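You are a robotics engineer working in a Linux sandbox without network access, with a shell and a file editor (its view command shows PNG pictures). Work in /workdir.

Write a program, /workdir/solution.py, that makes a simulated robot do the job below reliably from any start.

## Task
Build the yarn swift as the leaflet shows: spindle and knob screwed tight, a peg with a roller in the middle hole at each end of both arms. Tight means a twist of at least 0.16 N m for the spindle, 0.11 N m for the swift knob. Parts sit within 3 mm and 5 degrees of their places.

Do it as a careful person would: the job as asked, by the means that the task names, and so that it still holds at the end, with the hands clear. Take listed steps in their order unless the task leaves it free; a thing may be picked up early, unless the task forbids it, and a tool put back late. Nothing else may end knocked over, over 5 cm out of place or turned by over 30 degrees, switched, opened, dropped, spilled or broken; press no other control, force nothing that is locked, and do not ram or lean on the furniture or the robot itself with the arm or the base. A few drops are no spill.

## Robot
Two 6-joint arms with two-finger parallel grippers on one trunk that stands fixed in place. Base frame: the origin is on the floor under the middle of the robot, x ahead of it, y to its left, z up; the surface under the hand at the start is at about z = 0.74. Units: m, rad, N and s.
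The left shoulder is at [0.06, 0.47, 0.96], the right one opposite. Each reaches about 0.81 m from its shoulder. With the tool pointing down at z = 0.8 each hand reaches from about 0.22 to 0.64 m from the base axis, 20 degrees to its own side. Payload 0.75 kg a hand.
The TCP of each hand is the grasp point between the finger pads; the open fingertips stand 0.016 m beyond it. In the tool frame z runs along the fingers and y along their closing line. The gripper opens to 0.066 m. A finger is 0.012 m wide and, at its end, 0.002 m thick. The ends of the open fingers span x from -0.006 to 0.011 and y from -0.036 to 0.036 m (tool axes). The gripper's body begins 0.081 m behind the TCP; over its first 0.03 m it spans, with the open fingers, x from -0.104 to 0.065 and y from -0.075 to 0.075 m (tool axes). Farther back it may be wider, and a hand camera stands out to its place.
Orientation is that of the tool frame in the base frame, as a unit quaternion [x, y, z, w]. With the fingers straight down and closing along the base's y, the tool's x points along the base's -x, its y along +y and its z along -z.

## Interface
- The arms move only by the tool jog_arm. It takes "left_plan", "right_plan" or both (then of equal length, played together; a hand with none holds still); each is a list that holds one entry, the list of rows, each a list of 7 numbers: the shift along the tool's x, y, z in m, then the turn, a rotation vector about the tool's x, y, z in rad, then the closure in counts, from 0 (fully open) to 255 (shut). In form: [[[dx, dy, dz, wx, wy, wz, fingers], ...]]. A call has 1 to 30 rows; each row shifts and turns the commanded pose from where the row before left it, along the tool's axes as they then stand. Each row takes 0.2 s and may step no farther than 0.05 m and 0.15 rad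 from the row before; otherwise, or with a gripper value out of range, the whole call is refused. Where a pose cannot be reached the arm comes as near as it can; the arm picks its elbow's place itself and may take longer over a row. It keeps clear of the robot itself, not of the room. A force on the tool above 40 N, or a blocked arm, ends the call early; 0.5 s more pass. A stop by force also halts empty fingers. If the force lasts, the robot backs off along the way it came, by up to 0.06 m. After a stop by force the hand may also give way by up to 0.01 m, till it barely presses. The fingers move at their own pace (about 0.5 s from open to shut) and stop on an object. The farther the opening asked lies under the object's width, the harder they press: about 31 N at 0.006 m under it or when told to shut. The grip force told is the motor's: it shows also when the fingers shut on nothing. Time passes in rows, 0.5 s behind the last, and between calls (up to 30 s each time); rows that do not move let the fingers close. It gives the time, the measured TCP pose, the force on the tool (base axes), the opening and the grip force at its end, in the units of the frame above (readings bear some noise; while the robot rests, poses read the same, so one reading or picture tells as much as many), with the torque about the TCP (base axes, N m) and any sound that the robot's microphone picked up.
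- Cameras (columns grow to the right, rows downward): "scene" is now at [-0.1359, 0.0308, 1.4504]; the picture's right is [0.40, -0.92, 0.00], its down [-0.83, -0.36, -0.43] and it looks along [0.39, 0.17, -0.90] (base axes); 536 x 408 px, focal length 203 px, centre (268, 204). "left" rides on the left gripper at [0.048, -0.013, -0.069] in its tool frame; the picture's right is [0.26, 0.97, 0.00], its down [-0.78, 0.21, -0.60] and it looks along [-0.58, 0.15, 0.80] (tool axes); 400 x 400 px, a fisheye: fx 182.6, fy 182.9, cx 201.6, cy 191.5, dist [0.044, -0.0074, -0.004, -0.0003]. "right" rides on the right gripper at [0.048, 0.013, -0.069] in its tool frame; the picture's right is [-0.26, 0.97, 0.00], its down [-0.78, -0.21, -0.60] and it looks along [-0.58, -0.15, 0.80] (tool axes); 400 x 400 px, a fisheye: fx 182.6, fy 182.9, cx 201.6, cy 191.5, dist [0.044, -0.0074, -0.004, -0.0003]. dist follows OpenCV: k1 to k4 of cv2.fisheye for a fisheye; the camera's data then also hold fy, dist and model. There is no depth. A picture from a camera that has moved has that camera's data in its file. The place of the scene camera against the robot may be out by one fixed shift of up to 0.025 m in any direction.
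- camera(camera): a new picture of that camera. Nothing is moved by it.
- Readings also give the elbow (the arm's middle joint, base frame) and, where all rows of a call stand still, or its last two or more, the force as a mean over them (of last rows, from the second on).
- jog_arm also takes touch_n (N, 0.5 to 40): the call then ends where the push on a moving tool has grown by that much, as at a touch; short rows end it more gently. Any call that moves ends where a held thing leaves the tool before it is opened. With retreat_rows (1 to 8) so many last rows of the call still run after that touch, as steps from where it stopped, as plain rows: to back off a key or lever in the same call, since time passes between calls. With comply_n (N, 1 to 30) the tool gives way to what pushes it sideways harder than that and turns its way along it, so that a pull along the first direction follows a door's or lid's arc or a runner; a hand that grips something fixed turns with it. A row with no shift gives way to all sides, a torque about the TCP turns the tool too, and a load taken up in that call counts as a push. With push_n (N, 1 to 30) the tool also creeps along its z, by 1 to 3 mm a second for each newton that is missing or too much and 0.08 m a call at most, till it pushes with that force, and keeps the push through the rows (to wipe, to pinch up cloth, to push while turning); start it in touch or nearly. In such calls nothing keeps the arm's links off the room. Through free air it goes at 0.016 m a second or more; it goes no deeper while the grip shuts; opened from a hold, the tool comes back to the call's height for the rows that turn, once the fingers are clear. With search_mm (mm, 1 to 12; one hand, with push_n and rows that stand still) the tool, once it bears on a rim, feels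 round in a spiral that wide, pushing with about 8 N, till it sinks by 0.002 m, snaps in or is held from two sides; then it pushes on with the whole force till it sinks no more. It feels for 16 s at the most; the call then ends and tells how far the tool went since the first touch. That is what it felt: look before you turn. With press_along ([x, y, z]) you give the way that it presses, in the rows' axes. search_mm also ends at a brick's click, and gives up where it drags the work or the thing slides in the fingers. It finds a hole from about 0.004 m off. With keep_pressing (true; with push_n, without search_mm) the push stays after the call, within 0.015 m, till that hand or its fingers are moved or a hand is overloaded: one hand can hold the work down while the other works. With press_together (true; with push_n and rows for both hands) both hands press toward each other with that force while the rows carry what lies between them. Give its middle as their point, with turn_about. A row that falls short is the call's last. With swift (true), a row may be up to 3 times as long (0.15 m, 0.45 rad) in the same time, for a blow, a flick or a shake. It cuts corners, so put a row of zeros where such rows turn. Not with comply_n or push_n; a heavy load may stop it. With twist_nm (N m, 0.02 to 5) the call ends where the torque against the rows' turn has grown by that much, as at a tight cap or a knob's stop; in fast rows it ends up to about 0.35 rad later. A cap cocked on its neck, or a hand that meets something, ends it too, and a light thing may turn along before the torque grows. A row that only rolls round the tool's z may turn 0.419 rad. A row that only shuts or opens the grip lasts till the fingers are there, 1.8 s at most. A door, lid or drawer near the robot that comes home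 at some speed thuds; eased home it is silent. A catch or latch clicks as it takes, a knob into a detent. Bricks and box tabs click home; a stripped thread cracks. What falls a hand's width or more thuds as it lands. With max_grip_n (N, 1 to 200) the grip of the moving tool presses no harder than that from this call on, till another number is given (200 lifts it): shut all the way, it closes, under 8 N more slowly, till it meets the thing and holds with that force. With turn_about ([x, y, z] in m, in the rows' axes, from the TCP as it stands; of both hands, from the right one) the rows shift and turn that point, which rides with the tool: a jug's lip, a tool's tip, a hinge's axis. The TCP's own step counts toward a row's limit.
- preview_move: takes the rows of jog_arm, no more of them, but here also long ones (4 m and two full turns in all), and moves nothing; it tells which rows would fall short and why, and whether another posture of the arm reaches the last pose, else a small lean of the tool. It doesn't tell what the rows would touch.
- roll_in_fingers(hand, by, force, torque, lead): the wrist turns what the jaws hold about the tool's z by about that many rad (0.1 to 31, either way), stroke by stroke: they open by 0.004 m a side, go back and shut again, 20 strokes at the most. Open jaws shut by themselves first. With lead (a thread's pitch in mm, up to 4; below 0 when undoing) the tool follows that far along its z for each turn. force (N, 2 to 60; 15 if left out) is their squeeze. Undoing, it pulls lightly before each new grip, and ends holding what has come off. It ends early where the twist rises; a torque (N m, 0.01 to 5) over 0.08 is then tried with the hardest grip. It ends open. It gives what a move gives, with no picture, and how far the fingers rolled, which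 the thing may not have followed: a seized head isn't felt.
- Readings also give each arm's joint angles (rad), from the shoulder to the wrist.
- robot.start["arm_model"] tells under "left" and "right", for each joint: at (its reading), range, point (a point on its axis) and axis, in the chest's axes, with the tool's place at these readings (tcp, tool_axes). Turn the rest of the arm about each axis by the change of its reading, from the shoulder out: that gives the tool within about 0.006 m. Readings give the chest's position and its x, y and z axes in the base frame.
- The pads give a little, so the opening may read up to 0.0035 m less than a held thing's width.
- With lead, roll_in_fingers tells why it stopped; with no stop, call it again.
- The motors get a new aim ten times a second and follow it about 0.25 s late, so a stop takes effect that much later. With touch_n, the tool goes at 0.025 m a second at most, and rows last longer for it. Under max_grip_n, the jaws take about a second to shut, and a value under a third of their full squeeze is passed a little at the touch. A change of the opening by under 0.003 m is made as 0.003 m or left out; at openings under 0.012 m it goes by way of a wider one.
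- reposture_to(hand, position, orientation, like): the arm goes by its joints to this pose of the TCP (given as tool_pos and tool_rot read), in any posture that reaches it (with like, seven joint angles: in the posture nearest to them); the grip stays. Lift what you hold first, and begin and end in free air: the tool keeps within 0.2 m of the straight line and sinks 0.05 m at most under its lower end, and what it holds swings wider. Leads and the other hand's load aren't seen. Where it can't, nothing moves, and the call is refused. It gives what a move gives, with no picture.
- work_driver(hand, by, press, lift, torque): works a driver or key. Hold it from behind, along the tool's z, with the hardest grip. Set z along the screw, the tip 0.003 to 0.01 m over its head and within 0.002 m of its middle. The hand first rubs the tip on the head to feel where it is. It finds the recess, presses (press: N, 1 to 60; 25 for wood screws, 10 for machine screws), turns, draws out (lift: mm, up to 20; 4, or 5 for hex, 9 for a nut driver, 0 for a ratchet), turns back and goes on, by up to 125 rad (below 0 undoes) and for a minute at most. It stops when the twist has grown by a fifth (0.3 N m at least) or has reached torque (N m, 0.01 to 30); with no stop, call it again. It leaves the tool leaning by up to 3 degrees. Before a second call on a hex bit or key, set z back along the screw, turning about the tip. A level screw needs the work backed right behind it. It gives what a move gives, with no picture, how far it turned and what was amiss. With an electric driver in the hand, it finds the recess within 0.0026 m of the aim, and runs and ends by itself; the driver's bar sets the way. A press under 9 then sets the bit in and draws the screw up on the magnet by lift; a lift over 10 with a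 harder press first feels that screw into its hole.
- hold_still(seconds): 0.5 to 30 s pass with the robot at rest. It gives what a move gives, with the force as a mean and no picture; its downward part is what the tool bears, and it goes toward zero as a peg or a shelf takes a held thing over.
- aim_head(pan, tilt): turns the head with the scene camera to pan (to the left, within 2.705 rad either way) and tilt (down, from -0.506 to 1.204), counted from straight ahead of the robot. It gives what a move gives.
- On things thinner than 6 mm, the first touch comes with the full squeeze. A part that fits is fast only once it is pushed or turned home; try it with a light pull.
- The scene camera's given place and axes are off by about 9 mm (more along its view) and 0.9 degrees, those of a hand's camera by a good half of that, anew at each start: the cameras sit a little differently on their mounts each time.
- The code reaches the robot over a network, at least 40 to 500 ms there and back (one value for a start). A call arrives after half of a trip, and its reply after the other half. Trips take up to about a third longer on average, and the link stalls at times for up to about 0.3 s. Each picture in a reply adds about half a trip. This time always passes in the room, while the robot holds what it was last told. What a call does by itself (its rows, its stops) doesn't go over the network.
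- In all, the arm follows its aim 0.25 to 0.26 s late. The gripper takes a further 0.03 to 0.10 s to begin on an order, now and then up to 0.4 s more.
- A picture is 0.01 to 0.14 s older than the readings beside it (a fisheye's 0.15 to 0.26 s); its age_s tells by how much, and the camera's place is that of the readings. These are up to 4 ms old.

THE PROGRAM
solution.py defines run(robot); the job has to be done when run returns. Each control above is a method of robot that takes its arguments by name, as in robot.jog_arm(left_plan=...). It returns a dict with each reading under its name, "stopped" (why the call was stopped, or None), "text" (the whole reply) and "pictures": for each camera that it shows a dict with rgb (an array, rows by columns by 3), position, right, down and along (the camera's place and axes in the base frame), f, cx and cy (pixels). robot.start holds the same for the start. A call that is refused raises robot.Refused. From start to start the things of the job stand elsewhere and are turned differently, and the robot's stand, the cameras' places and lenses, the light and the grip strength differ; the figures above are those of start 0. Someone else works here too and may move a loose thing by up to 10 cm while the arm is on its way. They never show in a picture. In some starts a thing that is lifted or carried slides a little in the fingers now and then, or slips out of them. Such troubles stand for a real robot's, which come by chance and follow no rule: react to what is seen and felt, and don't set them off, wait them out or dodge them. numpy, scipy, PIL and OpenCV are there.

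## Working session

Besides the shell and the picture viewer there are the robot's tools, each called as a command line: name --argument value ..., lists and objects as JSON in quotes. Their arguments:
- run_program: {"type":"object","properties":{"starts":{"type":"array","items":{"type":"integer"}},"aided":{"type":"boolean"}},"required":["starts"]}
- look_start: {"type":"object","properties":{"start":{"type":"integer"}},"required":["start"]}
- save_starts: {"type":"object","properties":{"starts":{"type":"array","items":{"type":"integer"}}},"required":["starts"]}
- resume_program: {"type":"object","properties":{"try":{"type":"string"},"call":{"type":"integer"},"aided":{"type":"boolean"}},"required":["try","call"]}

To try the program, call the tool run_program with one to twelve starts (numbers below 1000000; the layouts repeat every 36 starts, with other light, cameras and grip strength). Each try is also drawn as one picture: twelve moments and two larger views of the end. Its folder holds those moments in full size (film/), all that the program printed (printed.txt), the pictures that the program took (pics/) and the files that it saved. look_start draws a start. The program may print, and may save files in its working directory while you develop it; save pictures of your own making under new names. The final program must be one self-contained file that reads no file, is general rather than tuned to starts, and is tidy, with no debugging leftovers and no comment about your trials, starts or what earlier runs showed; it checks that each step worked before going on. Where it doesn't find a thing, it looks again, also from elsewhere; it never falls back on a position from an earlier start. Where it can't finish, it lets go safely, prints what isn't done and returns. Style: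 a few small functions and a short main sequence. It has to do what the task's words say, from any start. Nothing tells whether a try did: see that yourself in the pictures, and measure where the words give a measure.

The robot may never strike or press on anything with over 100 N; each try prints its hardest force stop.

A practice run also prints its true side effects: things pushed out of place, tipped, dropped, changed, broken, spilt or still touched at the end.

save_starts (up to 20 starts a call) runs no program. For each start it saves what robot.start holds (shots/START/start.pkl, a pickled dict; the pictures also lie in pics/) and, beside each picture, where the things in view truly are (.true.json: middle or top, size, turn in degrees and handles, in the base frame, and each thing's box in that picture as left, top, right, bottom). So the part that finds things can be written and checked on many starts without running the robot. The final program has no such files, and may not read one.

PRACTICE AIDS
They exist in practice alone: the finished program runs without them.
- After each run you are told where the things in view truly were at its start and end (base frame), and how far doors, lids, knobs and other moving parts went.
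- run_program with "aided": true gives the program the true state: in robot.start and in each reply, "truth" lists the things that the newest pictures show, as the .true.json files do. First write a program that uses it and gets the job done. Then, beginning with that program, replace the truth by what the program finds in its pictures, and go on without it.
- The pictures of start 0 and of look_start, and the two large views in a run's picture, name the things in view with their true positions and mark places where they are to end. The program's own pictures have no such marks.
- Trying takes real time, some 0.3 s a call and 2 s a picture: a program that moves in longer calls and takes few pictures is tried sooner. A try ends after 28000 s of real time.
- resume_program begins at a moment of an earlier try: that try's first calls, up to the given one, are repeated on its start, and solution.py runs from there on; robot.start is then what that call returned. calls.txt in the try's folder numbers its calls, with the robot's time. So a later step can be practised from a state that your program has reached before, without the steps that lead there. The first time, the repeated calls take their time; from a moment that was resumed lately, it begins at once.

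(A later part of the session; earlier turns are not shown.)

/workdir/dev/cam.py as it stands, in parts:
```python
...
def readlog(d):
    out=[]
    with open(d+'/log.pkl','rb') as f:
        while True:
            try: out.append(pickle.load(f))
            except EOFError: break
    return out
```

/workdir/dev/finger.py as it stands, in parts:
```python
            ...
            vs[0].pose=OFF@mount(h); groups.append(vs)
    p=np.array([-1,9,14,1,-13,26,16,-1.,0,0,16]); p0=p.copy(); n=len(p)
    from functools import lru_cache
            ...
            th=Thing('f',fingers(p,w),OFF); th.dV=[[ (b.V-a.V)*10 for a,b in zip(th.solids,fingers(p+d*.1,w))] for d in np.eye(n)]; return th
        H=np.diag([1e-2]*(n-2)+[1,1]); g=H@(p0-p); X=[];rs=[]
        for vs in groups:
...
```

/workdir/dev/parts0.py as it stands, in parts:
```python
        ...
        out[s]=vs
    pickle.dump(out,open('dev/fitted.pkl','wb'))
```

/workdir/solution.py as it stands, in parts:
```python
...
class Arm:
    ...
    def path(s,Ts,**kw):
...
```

View /workdir/view/map0.png

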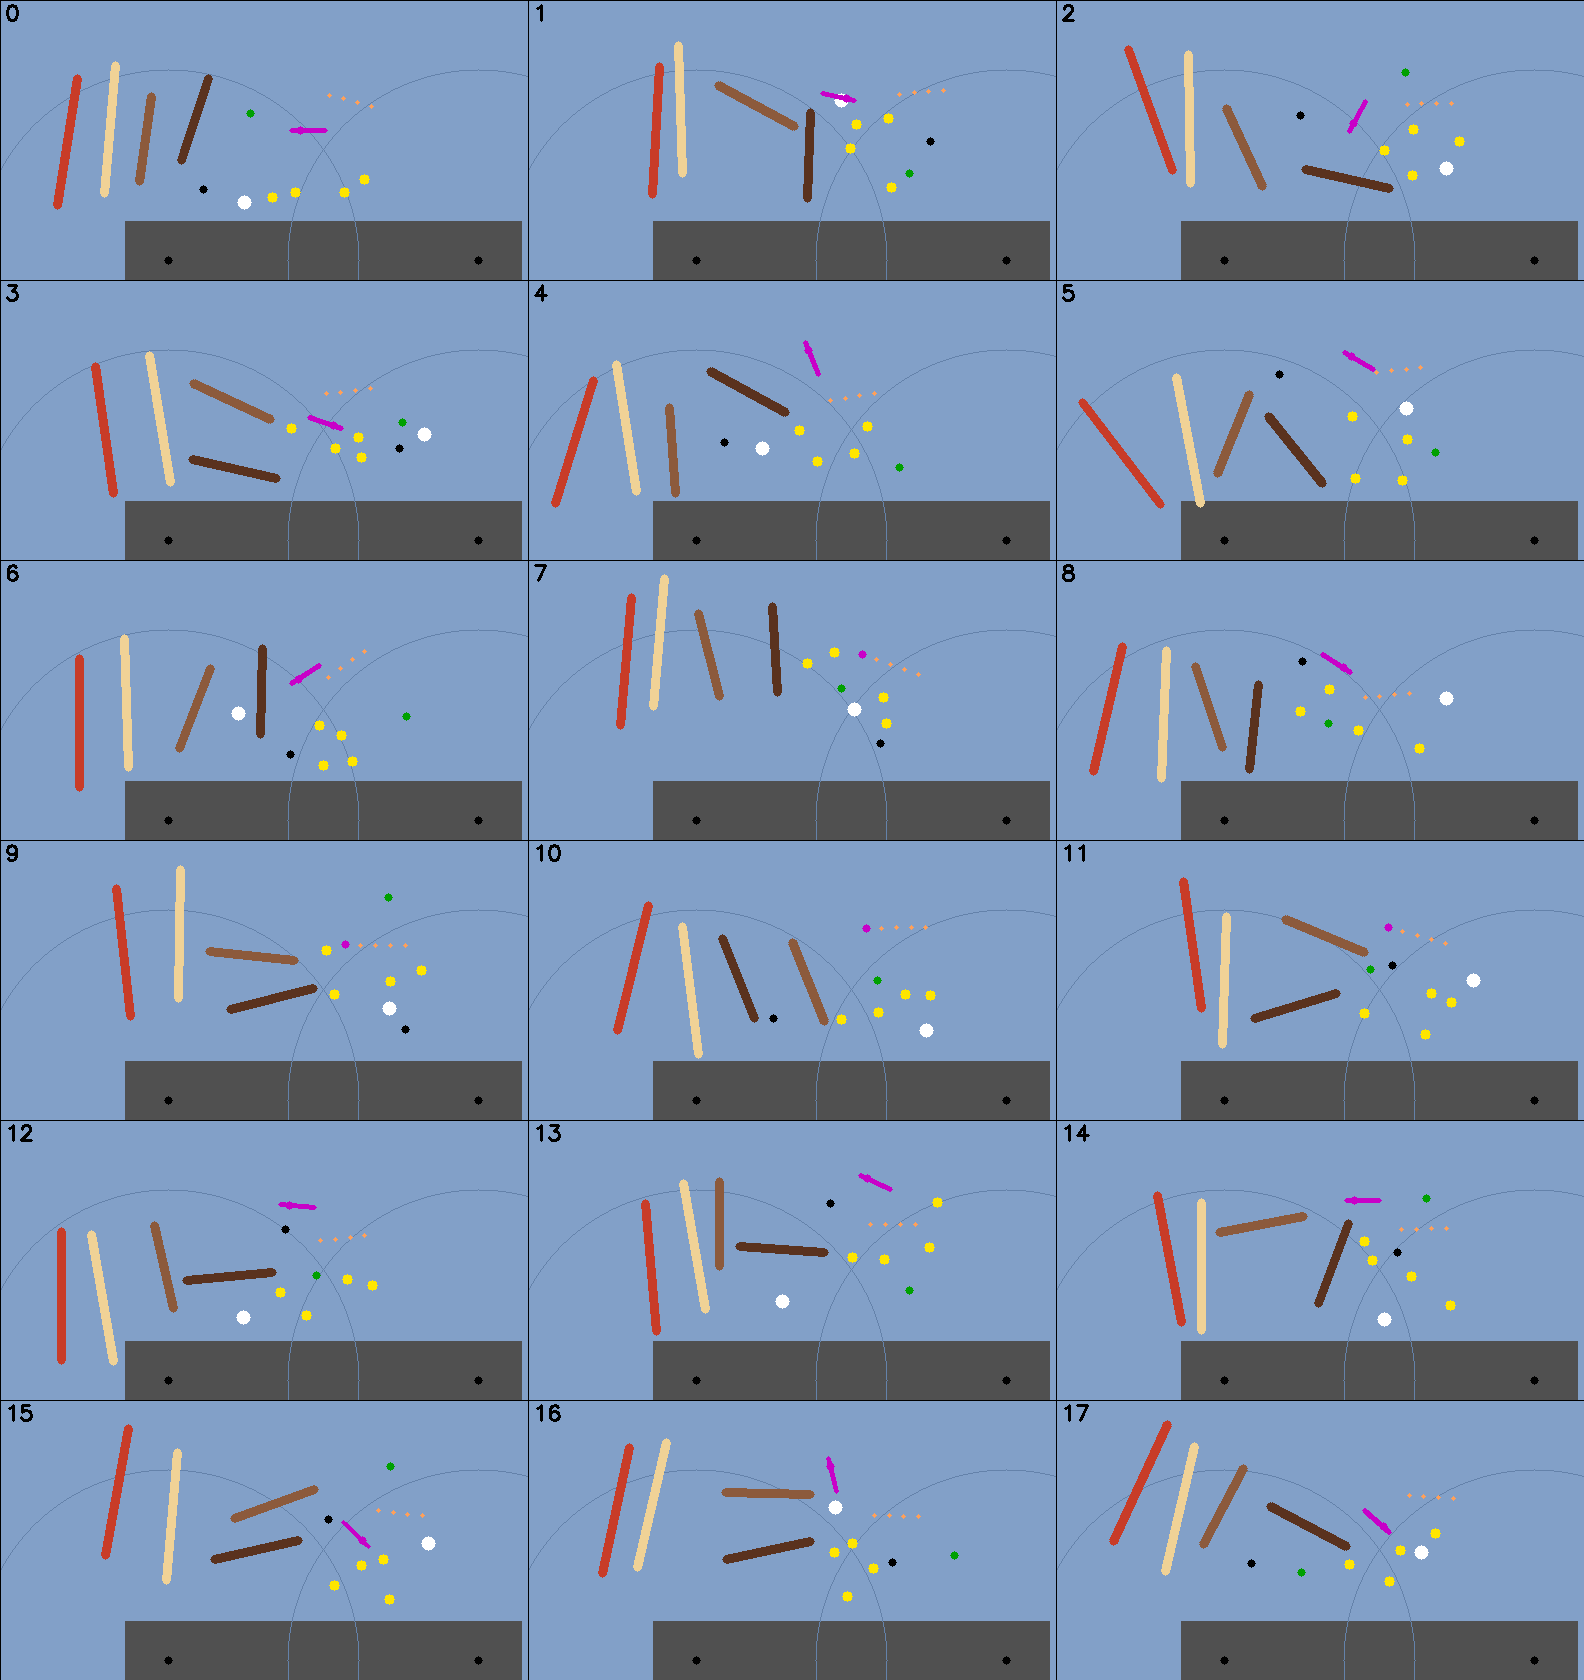

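View /workdir/view/map1.png

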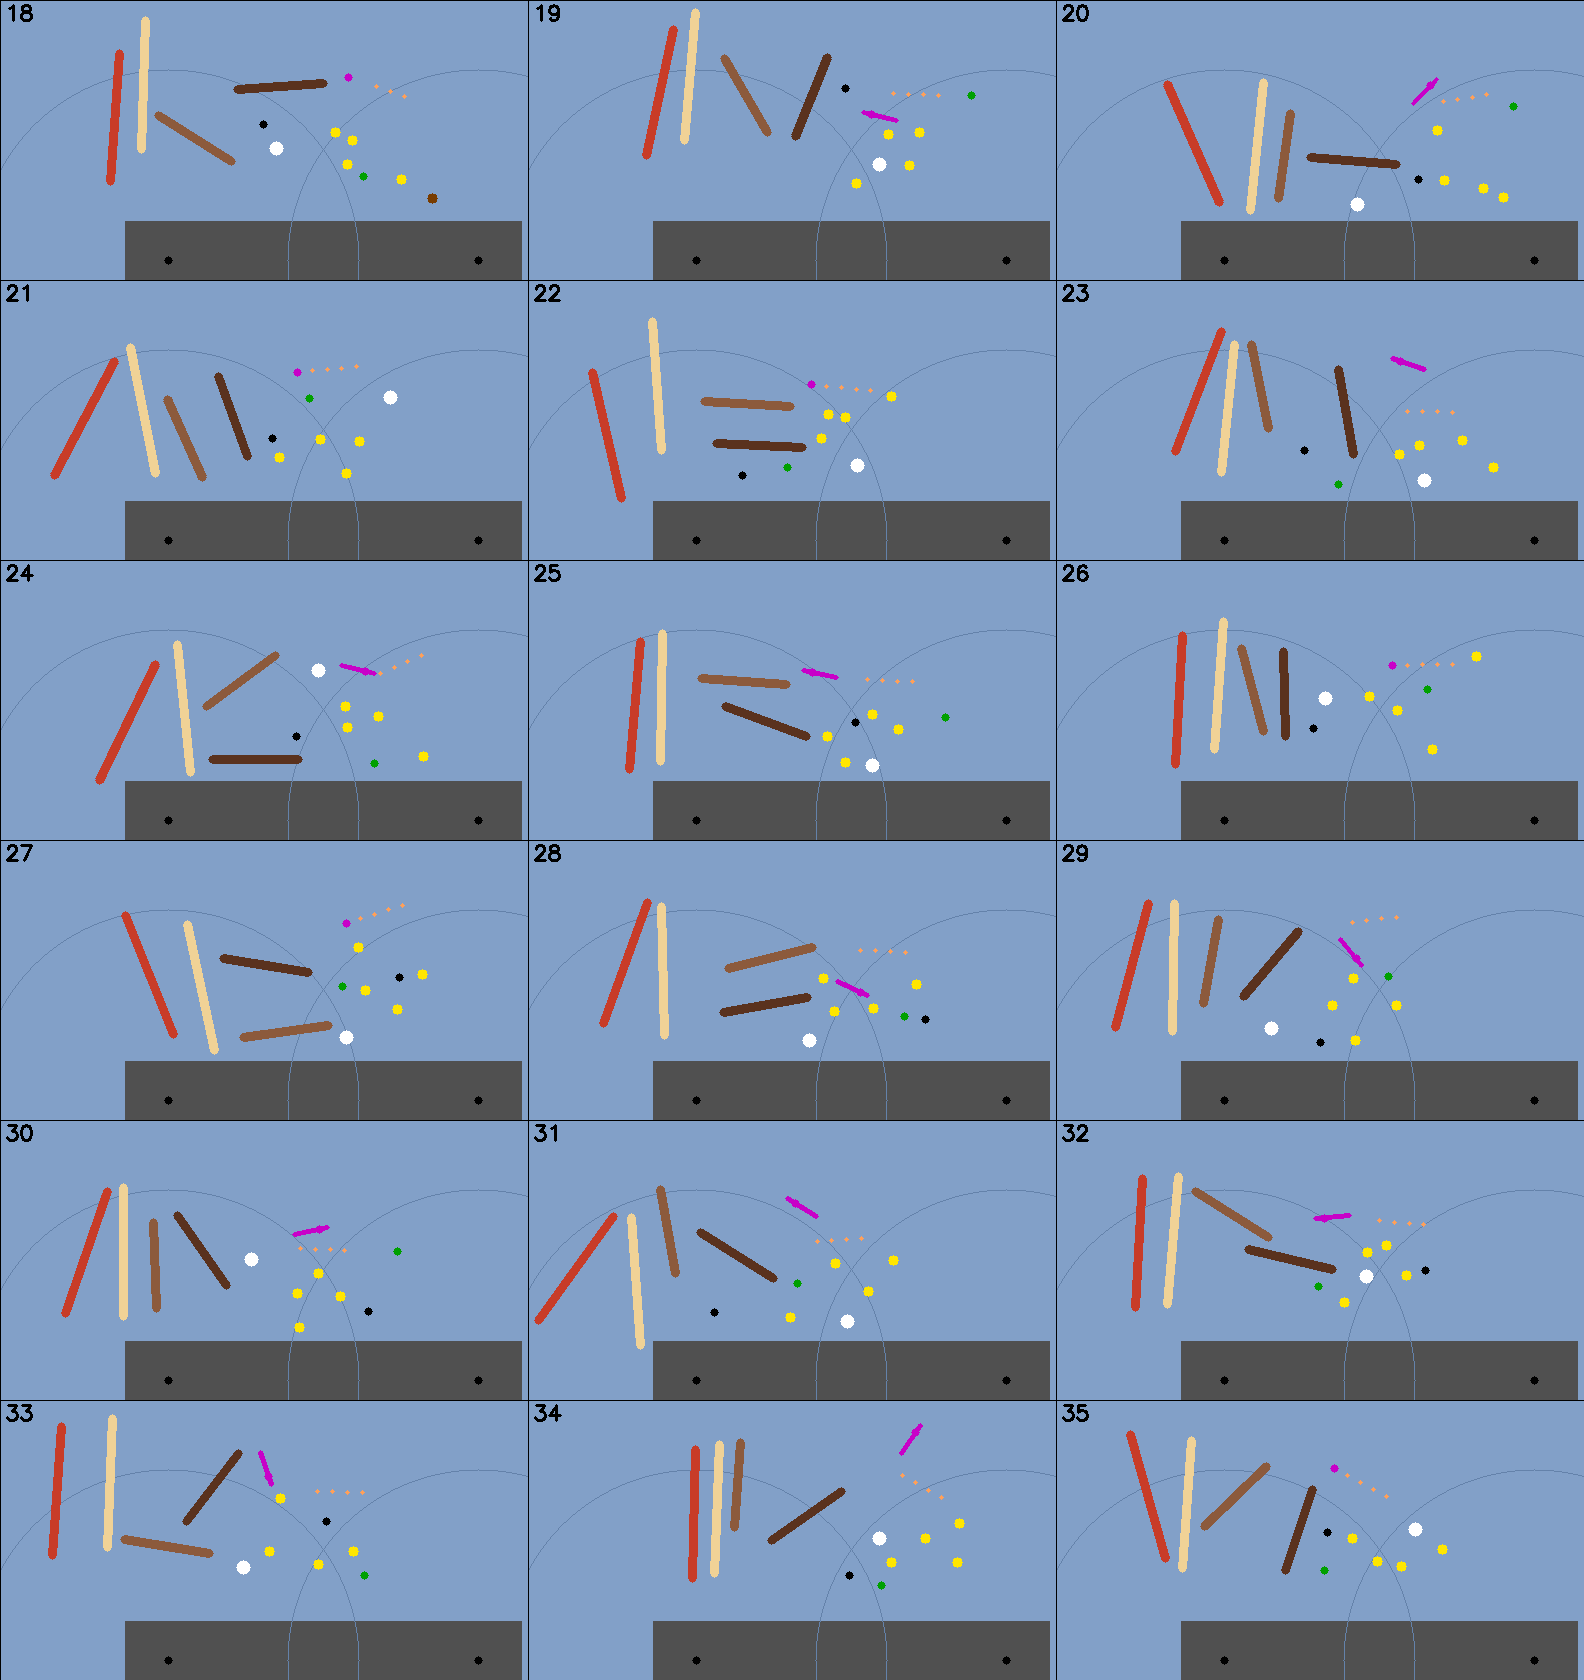

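```bash
cd /workdir; cat > /tmp/a.py <<'E'
import sys; sys.path.insert(0,'dev')
from cam import *
from PIL import Image
L=readlog('runs/006_start0')
P=[list(r['pictures'].values())[0]['rgb'] for n,k,r in L if n=='camera']
print(len(P),[p.shape for p in P])
P=[p for p in P if p.shape[0]==400][:12]
while len(P)%4: P.append(P[0]*0)
Image.fromarray(np.vstack([np.hstack(P[i:i+4]) for i in range(0,len(P),4)])).save('view/a.png')
E
python3 /tmp/a.py; tail -40 runs/006_start0/solution.py; head -c 7000 runs/006_start0/printed.txt
```

```text
19 [(400, 400, 3), (400, 400, 3), (400, 400, 3), (400, 400, 3), (400, 400, 3), (400, 400, 3), (400, 400, 3), (400, 400, 3), (400, 400, 3), (400, 400, 3), (400, 400, 3), (400, 400, 3), (400, 400, 3), (400, 400, 3), (400, 400, 3), (400, 400, 3), (400, 400, 3), (400, 400, 3), (400, 400, 3)]
        return s.r
    def go(s,T,g=None,**kw):
        if g is not None: s.g=g
        q0,q1=ik(s.h,s.cmd),ik(s.h,T)
        n=int(np.ceil(max(1,np.abs(q1-q0).sum()/.14,np.linalg.norm(T[:3,3]-s.cmd[:3,3])/.035)))
        return s.path([fk(s.h,q0+(q1-q0)*(i+1)/n) for i in range(n)],**kw)
    def line(s,T,g=None,step=.03,**kw):
        if g is not None: s.g=g
        A=s.cmd; v=rotvec(A[:3,:3].T@T[:3,:3])
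        n=int(np.ceil(max(1,np.linalg.norm(v)/.12,np.linalg.norm(T[:3,3]-A[:3,3])/step)))
        return s.path([frame(A[:3,3]+(T[:3,3]-A[:3,3])*f,A[:3,:3]@rot(v*f)) for f in (np.arange(n)+1)/n],**kw)
    def look(s): return s.robot.camera(camera=s.h)['pictures'][s.h]
    def err(s):
        return (ik(s.h,read(s.r,s.h))-ik(s.h,s.cmd))*1000, (read(s.r,s.h)[:3,3]-s.cmd[:3,3])*1000
def run(robot):
    t0=time.time()
    print(os.getcwd(), os.path.exists('/workdir/dev/base1.py'))
    robot=Logged(robot)
    L=Arm(robot,'left'); Q=Arm(robot,'right')
    print(ik('left',L.cmd),joints(L.r,'left'),ik('right',Q.cmd),joints(Q.r,'right'))
    Q.go(tool('right',[0.35,-0.3,0.95]))
    L.go(tool('left',[0.42,0.3,0.88]))
    q=ik('left',L.cmd)
    for j in range(6):
        print('joint',j)
        for d in [.03,.002,.002,-.004,-.004,-.004,-.004,-.004,-.004,-.004,-.004,.016,.004,.004]:
            q[j]+=d; L.path([fk('left',q)]); print(d,np.round(L.err()[0],1),np.round(L.err()[1],1),L.r['left_contact_force'],L.r['t'])
    print('time',time.time()-t0)
    for p,yaw in [([.488,.389,.80],-19),([.488,.389,.80],60),([.458,.647,.80],60),([.3,.66,.80],0),([.42,.776,.80],70),([.29,.362,.79],0),([.25,.238,.79],0),([.27,.155,.83],0),([.455,.045,.79],-40),([.455,.045,.79],-90),([.506,.222,.79],0)]:
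        L.line(frame([0,0,.05])@L.cmd)
        L.go(tool('left',np.add(p,[0,0,.04]),yaw)); L.line(tool('left',p,yaw)); L.look()
    L.go(tool('left',[0.4,0.4,0.9]))
    Q.go(tool('right',[0.25,-0.085,0.88],60)); Q.look()
    Q.line(tool('right',[0.21,-0.085,0.80],0));Q.look()
    Q.line(tool('right',[0.25,-0.085,0.88],0));
    Q.go(tool('right',[0.52,-0.1,0.87],0,20));Q.look()
    Q.go(tool('right',[0.54,-0.02,0.87],20,30));Q.look()
    for g in (60,120,180,255):
        Q.line(Q.cmd,g); Q.path([Q.cmd]*3); print(g,Q.r['right_grip_width']); Q.look()
    print('time',time.time()-t0)
/workdir/runs/006_start0 True
[ 0.2414  0.1631  1.4141 -0.0006  1.5872  0.2394] [0.241 0.164 1.412 0.    1.59  0.239] [1.0211 0.8455 0.6083 0.002  1.715  1.0113] [1.021 0.845 0.609 0.002 1.714 1.011]
joint 0
0.03 [-3.5 -7.7 -1.3 -7.1 -3.6  2.1] [2.8 1.5 3.4] [0.5, 0.0, 1.4] 9.6
0.002 [-5.9 -7.3 -1.9 -6.1 -1.6  5.2] [2.9 2.3 3.4] [-0.5, 1.0, 1.3] 10.4
0.002 [-3.9 -7.  -2.6 -6.1 -1.1  3.2] [2.7 1.5 3.5] [-0.7, 0.2, 1.4] 11.3
-0.004 [ 0.1 -7.  -2.6 -6.1 -1.1  3.2] [2.  0.1 3.5] [-0.8, -0.1, 1.2] 12.0
-0.004 [ 4.1 -6.9 -2.5 -6.1 -1.4  3.2] [ 1.2 -1.3  3.4] [-0.6, 0.7, 1.4] 12.9
-0.004 [ 8.4 -6.8 -2.7 -7.2  1.4  4. ] [ 0.1 -2.4  3.4] [-1.5, 0.6, 0.1] 13.7
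-0.004 [ 9.1 -6.2 -1.6 -7.2 -0.3  4.8] [-0.1 -2.6  2.9] [-2.2, 0.4, 0.0] 14.6
-0.004 [ 9.8 -3.2 -2.1 -8.3  4.3  6. ] [-1.  -2.3  1.8] [-1.9, 0.0, 0.2] 15.3
-0.004 [ 4.9 -3.7 -2.  -3.1  4.8  2.5] [-0.6 -1.3  2. ] [-2.3, 0.2, 1.1] 16.1
-0.004 [ 9.3 -2.1 -3.4 -5.1  0.9  1.8] [-0.2 -3.   1.7] [0.4, -0.1, 0.2] 16.9
-0.004 [ 6.6 -4.6 -0.6 -5.1  0.7  3.2] [-0.4 -1.8  2. ] [-0.7, 0.7, -1.7] 17.7
0.016 [-3.8 -3.2 -2.8 -6.2  8.6  1.3] [0.7 2.6 2. ] [-2.1, 0.9, 0.0] 18.5
0.004 [-4.4 -3.6 -1.  -6.2  2.8  2.7] [1.3 2.5 1.7] [-1.4, 1.4, 0.1] 19.3
0.004 [-4.6 -3.1 -2.6 -8.2  0.2  3.6] [2.4 2.4 1.9] [1.1, 0.8, 0.9] 20.1
joint 1
0.03 [-4.9 -9.5 -2.9 -7.5  1.1  3. ] [2.9 2.1 4.5] [-0.6, 0.4, 0.6] 20.9
0.002 [-4.2 -9.  -0.6 -7.5 -3.7  3.7] [2.9 1.9 3.7] [-0.3, -0.4, 1.6] 21.7
0.002 [-4.2 -6.5 -1.7 -3.5  0.1  1.6] [2.1 1.5 3. ] [-0.7, 1.2, 0.6] 22.5
-0.004 [-3.8 -1.9 -2.4 -3.5  9.2  4. ] [0.2 2.2 1.4] [-2.4, 1.1, -0.3] 23.4
-0.004 [-4.1  2.2 -2.6 -4.5  7.5  4.2] [ 0.4  2.5 -0.2] [-0.5, 0.7, -0.1] 24.1
-0.004 [-3.8  6.3 -2.3 -2.5  6.3  3.4] [-0.   2.2 -1.9] [-0.2, 0.6, -1.1] 24.9
-0.004 [-3.5  8.8 -0.2 -5.5  0.2  3.4] [ 0.4  2.4 -3.4] [1.6, -0.3, -1.0] 25.8
-0.004 [-4.  12.9 -0.2 -4.5  1.9  2.3] [-0.2  2.8 -5. ] [1.3, -0.2, -1.7] 26.6
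-0.004 [-4.7 19.  -3.5 -3.6  9.3  1.2] [-0.9  3.2 -6.6] [0.9, -0.3, -2.4] 27.3
-0.004 [-1.7 14.2 -0.9 -9.5  0.3  9.3] [ 0.2  2.5 -5.4] [1.6, 0.8, -1.3] 28.1
-0.004 [-2.6 16.7 -2.8 -7.5  7.3  7.2] [-0.6  2.9 -5.9] [1.9, 0.2, -2.1] 29.0
0.016 [-2.6 -4.1 -0.1 -3.3 -1.3  3.1] [1.3 1.1 1.7] [-1.1, 0.0, 0.5] 29.8
0.004 [-1.8 -2.3 -3.3 -4.4  3.2  4.5] [1.3 1.  1.7] [-1.5, 1.0, 0.1] 30.6
0.004 [-1.8 -5.6 -2.8 -4.4  2.   4.5] [1.6 0.8 2.9] [-1.0, 0.0, 0.3] 31.4
joint 2
0.03 [ -1.4  -6.  -10.8  -5.6   1.    3.6] [ 4.5 -0.6  4.9] [0.7, -0.6, 0.7] 32.2
0.002 [-1.9 -5.4 -9.7 -4.7 -0.9  2.5] [ 4.5 -0.5  4.4] [0.9, -0.7, 0.8] 33.0
0.002 [-2.3 -6.5 -3.1 -3.6 -6.6  3.7] [ 3.4 -0.1  3.2] [1.9, -1.2, 1.5] 33.7
-0.004 [-2.5 -6.4  1.2 -3.6 -6.9  3.4] [2.1 0.7 2.1] [0.8, 0.0, -0.2] 34.5
-0.004 [-1.6 -5.8  4.  -4.7  0.7  2.9] [-0.3  1.8  1.3] [-2.8, 1.3, 0.4] 35.3
-0.004 [-1.7 -5.1  6.6 -5.8  4.1  3.3] [-1.7  2.7  0.4] [-3.4, 2.4, 0.6] 36.1
-0.004 [-1.6 -2.9  3.5 -5.7  4.6  3.5] [-1.   2.3  0.4] [-4.1, 2.3, 0.0] 36.9
-0.004 [-1.1 -2.   4.7 -4.6  3.8  5.3] [-1.5  2.1 -0.3] [-3.3, 1.2, -0.9] 37.7
-0.004 [-0.9 -2.  -0.6 -5.6  6.9  6. ] [-0.3  1.6  1. ] [-3.4, 1.3, -0.2] 38.5
-0.004 [-1.7 -1.8  3.7 -1.4  0.1  5. ] [-0.7  1.3 -0.2] [-2.3, 1.2, 0.0] 39.3
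-0.004 [-1.5 -1.3  3.6 -1.3  3.6  5.2] [-1.3  1.6 -0.4] [-4.3, 1.8, -0.7] 40.1
0.016 [ -1.2  -1.5 -10.   -2.4  -0.3   2.1] [ 3.8 -0.9  3.1] [1.6, -0.8, 0.0] 40.9
0.004 [ -2.8  -1.4 -12.5  -5.7   1.6  -1.8] [ 4.8 -0.1  3.6] [-0.1, -0.6, 1.0] 41.7
0.004 [ -2.1  -1.7 -12.   -6.8   0.1  -0.6] [ 4.9 -0.2  3.6] [0.9, -0.9, 2.2] 42.4
joint 3
0.03 [ -2.4  -0.6 -13.4  -5.4   5.2   0.7] [ 4.3 -0.1  3.5] [-0.3, 0.5, 0.7] 43.2
0.002 [ -2.7  -1.1 -12.6  -5.3   4.   -0.7] [4.4 0.  3.5] [0.9, -0.6, 1.0] 44.0
0.002 [ -2.7  -1.1 -12.6  -7.3   4.   -0.7] [4.5 0.3 3.5] [-0.1, -0.4, 1.7] 44.8
-0.004 [ -2.7  -1.1 -12.6  -3.3   4.   -0.7] [ 4.2 -0.3  3.5] [0.0, -0.6, 1.5] 45.6
-0.004 [ -2.1  -0.8 -13.2  -1.3   5.1   1.1] [ 3.9 -0.8  3.5] [-0.3, 0.0, 1.1] 46.4
-0.004 [ -1.9  -0.8 -12.7   2.7   4.7   1.2] [ 3.5 -1.4  3.4] [1.2, -0.4, 0.2] 47.2
-0.004 [ -2.4  -1.5 -11.8  -4.9   2.6  -1.3] [ 4.3 -0.2  3.5] [1.0, -0.4, 1.1] 48.0
-0.004 [ -0.8  -1.6 -11.8  -3.9   1.7   2. ] [ 4.1 -1.   3.5] [0.7, -0.6, 1.6] 48.8
-0.004 [ -1.4  -0.2 -11.4  -3.2   3.5   1. ] [ 3.6 -0.6  2.9] [-0.3, 1.3, 1.1] 49.6
-0.004 [ -1.2   0.5 -12.6   0.9   3.9   1.2] [ 3.5 -1.4  2.9] [-1.0, 0.7, 0.3] 50.4
-0.004 [ -1.3  -0.9 -11.3  -3.5  -1.4   1.5] [ 4.5 -1.   3.1] [0.4, -0.7, 1.5] 51.1
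0.016 [ -2.2   0.9 -11.8  -9.2   6.4  -0.8] [3.7 0.8 2.6] [0.4, 0.2, 0.4] 51.9
0.004 [ -1.8   1.4 -12.   -9.9   2.5  -0.1] [4.4 0.5 2.3] [1.5, -0.3, 0.3] 52.7
0.004 [ -1.6   1.5 -12.2 -12.7  -0.1   5.4] [5.1 0.6 2.3] [1.5, 0.1, 0.6] 53.6
joint 4
0.03 [ -1.3   2.9 -11.6  -6.9   1.1   4.9] [ 4.1 -0.1  1.6] [1.5, -0.4, 0.5] 54.4
0.002 [ -1.4   2.5 -11.   -6.9  -1.1   4.7] [ 4.3 -0.2  1.6] [1.8, -1.1, 0.5] 55.2
0.002 [-0.5  2.1 -8.3 -7.8 -2.8  6.1] [ 3.7 -0.1  1.1] [3.2, -1.0, -0.7] 56.0
-0.004 [-0.5  2.1 -8.3 -7.8  1.2  6.1] [3.  0.3 1.1] [2.3, -1.1, 0.1] 56.8
-0.004 [-0.5  2.1 -8.3 -7.8  5.2  6.1] [2.3 0.6 1.2] [-0.6, -0.7, 0.1] 57.6
-0.004 [-1.2  2.4 -8.7 -8.8  3.1  5.9] [2.9 0.8 1.2] [2.1, -1.1, 0.4] 58.4
-0.004 [-1.3  2.6 -9.1 -8.8  7.2  5.8] [2.3 1.1 1.2] [-0.1, -0.1, 0.3] 59.2
-0.004 [-1.1  1.5 -7.3 -8.7  1.7  5.9] [2.8 0.8 1.2] [0.9, -0.6, 0.5] 60.2
-0.004 [-1.3  2.6 -9.1 -5.6  7.2  4.1] [2.1 0.6 1.2] [-0.6, 0.6, 0.1] 61.0
-0.004 [-1.8  2.2 -8.7 -6.6  5.   6. ] [2.6 0.8 1.3] [1.7, -1.0, 1.0] 61.7
-0.004 [-1.1  2.8 -9.2 -9.6  3.4  6.2] [3.1 0.8 1.1] [0.9, 0.2, 0.3] 62.5
0.016 [-1.8  2.1 -3.5 -4.5 -8.4  2.9] [ 3.1  0.1 -0.1] [3.0, -2.0, 0.6] 63.3
0.004 [-2.7  2.1 -3.7 -3.6 -6.1  3.6] [ 2.8  0.5 -0. ] [3.1, -0.4, -1.0] 64.1
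0.004 [-1.4  2.3 -4.4 -4.7 -2.4  3.5] [2.3 0.4 0.1] [-0.1, -0.4, -0.3] 64.9
joint 5
0.03 [-0.4  2.  -4.  -7.8  3.5 -1.8] [1.2 1.1 0.2] [-0.2, 0.4, -1.1] 65.8
0.002 [-1.2  1.8 -3.8 -6.8  0.9 -3.1] [1.7 1.  0.2] [1.5, -0.4, -0.6] 66.6
0.002 [-1.2  1.8 -3.8 -6.8  0.9 -5.1] [1.7 1.  0.2] [0.8, -1.0, -1.0] 67.4
-0.004 [-2.7  2.3 -3.8 -4.8 -0.5 -1.7] [ 2.   1.1 -0. ] [1.0, -0.7, -0.5] 68.2
-0.004 [-2.7  2.3 -3.8 -4.8 -0.5  2.3] [ 2.   1.1 -0. ] [2.9, -0.8, -0.9] 68.9
-0.004 [-2.8  2.4 -4.3 -1.8  0.8  2.7] [1.7 0.7 0.1] [-0.1, -0.4, 0.6] 69.7
-0.004 [-2.   2.6 -4.4 -5.8 -2.   9.6] [ 2.4  0.8 -0. ] [2.3, -1.4, 0.4] 70.5
-0.004 [-2.   2.6 -4.4 -5.8 -2.  13.6] [ 2.4  0.8 -0. ] [2.1, -1.8, -0.5] 71.3
-0.004 [-1.7  1.5 -2.6 -4.4 -3.4  1.1] [ 2.   0.6 -0. ] [-0.2, 0.3, 0.1] 72.1
-0.004 [-1.7  1.5 -2.6 -4.4 -3.4  5.1] [ 2.   0.6 -0. ] [-1.0, -0.5, -0.2] 72.9
-0.004 [-1.7  1.5 -2.6 -4.4 -3.4  9.1] [ 2.   0.6 -0. ] [-0.8, -0.4, 0.2] 73.7
0.016 [-1.5  3.1 -4.6 -5.3 -4.9 -4.3] [ 2.8  0.3 -0.2] [2.3, -0.6, 0.3] 74.5
0.004 [-1.4  2.7 -4.3 -6.4  2.4 -7.5] [ 1.5  1.1 -0. ] [-1.2, 0.9, -0.2] 75.2
0.004 [ -1.4   2.7  -4.3  -6.4   2.4 -11.5] [ 1.5  1.1 -0. ] [-1.0, 1.3, 0.7] 76.0
time 103.40099239349365
60 0.0499
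120 0.035
180 0.019
255 0.0
time 238.22978687286377
```

View /workdir/view/a.png

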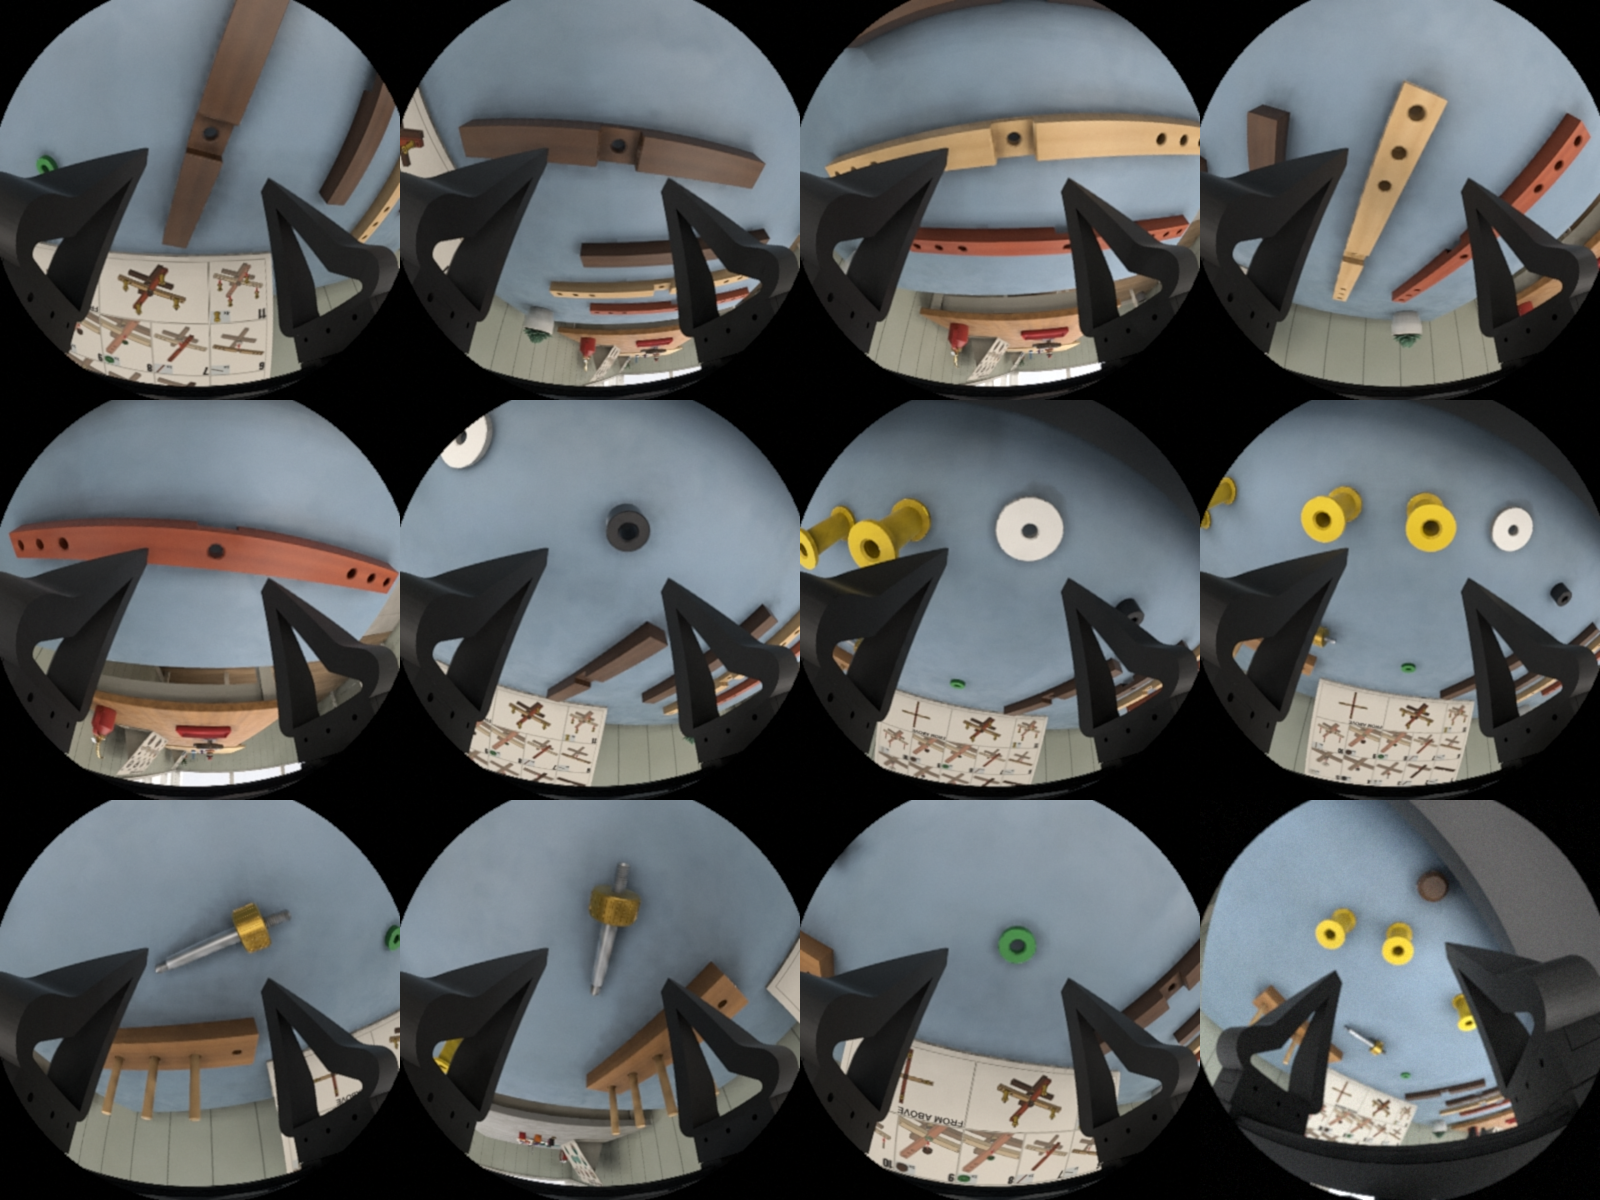

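```bash
cd /workdir; export OMP_NUM_THREADS=1 OPENBLAS_NUM_THREADS=1
sed -i 's/p=np.array(\[-1,9,14,1,-13,26,16,-1.,0,0,16\])/p=np.array([-1.4,8.6,16.9,1.5,-25.4,21.5,31.5,0.,6.7,0,17.6])/; s/H=np.diag(\[1e-2\]\*(n-2)+\[1,1\])/H=np.diag([1e-2]*(n-2)+[1e8,1])/' dev/finger.py
time python3 dev/finger.py
sed -i "s/    pickle.dump(out,open('dev\/fitted.pkl','wb'))/    pickle.dump({s:[(v.pose,v.q,v.gain) for v in vs] for s,vs in out.items()},open('dev\/fitted.pkl','wb'))/" dev/parts0.py
time python3 dev/parts0.py > dev/fitted.txt; awk 'NR%6==0' dev/fitted.txt
```

```text
[ -1.4102   8.5616  16.9105   1.5269 -25.702   21.5072  31.5905   0.062    6.7601  -0.      17.6   ] [0.9456 0.0982] [0.7947 0.0576] (np.float64(0.8656914893617021), np.float64(0.13311600743189378))
[ -1.4285   8.5321  16.9285   1.5685 -25.7325  21.5376  31.5478   0.075    6.7728  -0.      17.6   ] [0.945 0.089] [0.7801 0.0565] (np.float64(0.8649006622516556), np.float64(0.1312584368975982))
[ -1.3774   8.5743  16.7538   1.5738 -25.635   21.5569  31.466    0.076    6.7626  -0.      17.6   ] [0.943  0.0905] [0.7512 0.0593] (np.float64(0.8677248677248677), np.float64(0.12666103213951035))
[ -1.3853   8.5611  16.7657   1.5887 -25.6243  21.5745  31.4084   0.0791   6.758   -0.      17.6   ] [0.9437 0.0918] [0.7413 0.0524] (np.float64(0.8720316622691293), np.float64(0.12715750657022457))
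[ -1.4717   8.4859  16.9804   1.5907 -25.7545  21.5959  31.3737   0.1097   6.7916  -0.      17.6   ] [0.9403 0.0957] [0.5468 0.0522] (np.float64(0.8682476943346509), np.float64(0.12646529420877178))
[ -1.4563   8.498   16.9761   1.6062 -25.7538  21.5772  31.4513   0.0929   6.7844  -0.      17.6   ] [0.9444 0.0898] [0.7872 0.0587] (np.float64(0.8743386243386243), np.float64(0.12992011461277786))
[ -1.4381   8.5148  16.9483   1.5986 -25.7477  21.5559  31.5036   0.0824   6.7813  -0.      17.6   ] [0.9454 0.0896] [0.8    0.0583] (np.float64(0.8690476190476191), np.float64(0.1365718458394592))
[ -1.4351   8.5153  16.9388   1.6027 -25.744   21.5604  31.4887   0.0804   6.7798  -0.      17.6   ] [0.9441 0.0895] [0.7895 0.0605] (np.float64(0.8664021164021164), np.float64(0.13353549600617443))
[ 0.6865  0.2264  0.9323 -3.5243 -0.5464 -1.4629] [3.8783 2.8134 4.9502 4.7814 5.4168 5.5863]
[-0.6866  0.758  -0.9634  0.7968  0.6193 -0.175 ] [3.9661 3.7618 5.1988 4.7993 4.5133 4.508 ]
[0.361  0.3605 0.3595 0.0578 0.379  0.3662 0.259  0.0176 0.044  0.0001 1.    ]
[[ 2.8713 -2.8668  2.9454 -2.9025  6.3355 -5.8181]
 [ 1.1877  7.6417 -7.4536 -0.4496  2.0829 -0.3302]
 [-7.0639 -5.0298  7.7376  1.0668  7.5452 14.2886]
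 [-1.1651  3.2916 -4.6433  0.6881  0.1402 -0.6804]
 [-2.1228  2.0135  1.7014  1.3083  3.6387 -1.273 ]
 [-4.7167  2.0029 -4.1789 -9.4344  6.0062 10.326 ]
 [-0.5958  0.0732  6.0728 11.1015  3.0093  3.4211]
 [ 0.9265  3.3335  2.1894 -2.1397 -3.2689  0.1292]]
0 5 left [ 0.16 -0.02  2.16  0.    1.    2.24] 0.88 1018 [-0.1  0.2  1.2] [ 0.9 -2.4  1.2]
0 11 left [ 0.17 -0.02  2.16 -0.    1.   -2.62] 0.78 840 [-0.1 -1.1  1.1] [ 0.2 -2.1  2.5]
0 17 left [ 0.67  0.5   1.62 -0.02  0.43  0.16] 0.66 190 [-5.4 -4.9  3.8] [-3.2 -1.3  1.8]
0 23 left [ 0.06 -0.1   2.45  0.01  0.28  0.05] 0.96 888 [-1.5 -2.1  4.2] [-0.7 -2.6  1.1]
0 29 right [ 0.85  0.31  1.69  0.    1.14 -1.24] 0.76 833 [-0.5  4.6  2.2] [ 0.2 -1.9  2.9]
0 35 right [ 1.03  0.87  0.88 -0.01  0.87  0.18] 0.88 273 [-4.3  3.8  2.6] [-0.1 -3.5  2.6]
0 41 left [-0.69  0.63  1.53  0.02  0.98  0.5 ] 0.77 678 [7.1 2.6 5.8] [ 3.1 -1.5  1.9]
0 47 left [ 0.51  0.76  1.31 -0.01  1.07  0.5 ] 0.93 298 [-1.  -4.9  4.8] [-0.7 -2.5  1.7]
0 53 right [0.75 0.86 0.95 0.01 0.82 0.4 ] 0.74 403 [-2.9  5.   3.6] [-1.1 -3.3  2.7]
2 3 left [ 0.17 -0.02  2.17  0.02  1.    0.16] 0.82 687 [-2.4 -0.8  0.8] [-2.4 -1.   1.7]
2 9 left [ 0.16 -0.02  2.17  0.02  1.   -0.89] 0.89 795 [-0.5 -0.9 -0.2] [-2.5 -0.4  2.1]
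2 15 left [0.67 0.84 0.84 0.01 1.46 1.71] 0.94 751 [-1.3  1.1  3. ] [-2.5  1.1  0.7]
2 21 left [-0.67 -0.01  1.84  0.02  1.35 -0.68] 0.86 1041 [ 4.3 -1.5  1.5] [-1.  -1.5  1.1]
2 27 right [ 0.85  0.32  1.68 -0.    1.14  0.33] 0.84 820 [-0.7 -0.6  2. ] [ 1.   1.5 -2.7]
2 33 right [ 0.76  0.74  1.04 -0.    1.37  0.76] 0.84 809 [-5.3  3.1  2.8] [ 1.4  1.6 -2.1]
3 2 left [ 0.17 -0.02  2.17  0.02  1.    0.16] 0.82 811 [-0.6 -0.2  0.7] [ 1.4 -1.  -1. ]
3 8 left [ 0.16 -0.02  2.17  0.02  1.    0.16] 0.85 990 [-0.2 -0.1  1. ] [ 1.4 -0.9 -0.9]
3 14 left [0.61 0.51 1.48 0.01 1.15 1.47] 0.91 853 [ 0.2 -0.9  1.7] [ 1.1 -1.2 -0.8]
3 20 left [-0.65  0.24  2.1   0.03  0.83 -0.69] 0.71 491 [-3.4 -0.1  7.4] [ 2.6  0.9 -1.4]
3 26 right [0.85 0.32 1.68 0.   1.14 0.33] 0.88 743 [4.2 0.4 0.3] [-3.  -2.3  2.4]
3 32 right [ 1.09  0.69  1.13 -0.    1.33  1.09] 0.79 724 [ 3.4  1.  -0.9] [-2.6 -3.3  1.7]
6 1 left [ 0.17 -0.01  2.16  0.02  1.    0.16] 0.95 1018 [ 0.3 -2.6  2.3] [-4.1 -0.9  2.7]
6 7 left [ 0.17 -0.02  2.17  0.02  1.    1.2 ] 0.87 1144 [ 0.1 -2.5  2.4] [-3.7 -1.   3.1]
6 13 left [0.74 0.09 2.14 0.01 0.92 1.07] 0.91 570 [-2.7 -2.6  4. ] [-3.6  1.2  2.7]
6 19 left [-0.38  0.59  1.52  0.02  1.05 -0.92] 0.72 787 [2.  1.8 1.1] [-3.4 -2.2  3.1]
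6 25 right [0.85 0.32 1.68 0.   1.14 0.33] 0.87 773 [ 0.2 -1.8  1.5] [-0.6  0.5  1.3]
6 31 right [ 0.62 -0.    2.23  0.01  0.92 -0.42] 0.86 659 [-0.4 -1.   2.2] [-0.3  0.5  1. ]
real	0m19.539s
user	0m18.643s
sys	0m1.233s

real	1m49.210s
user	1m41.889s
sys	0m9.948s
```

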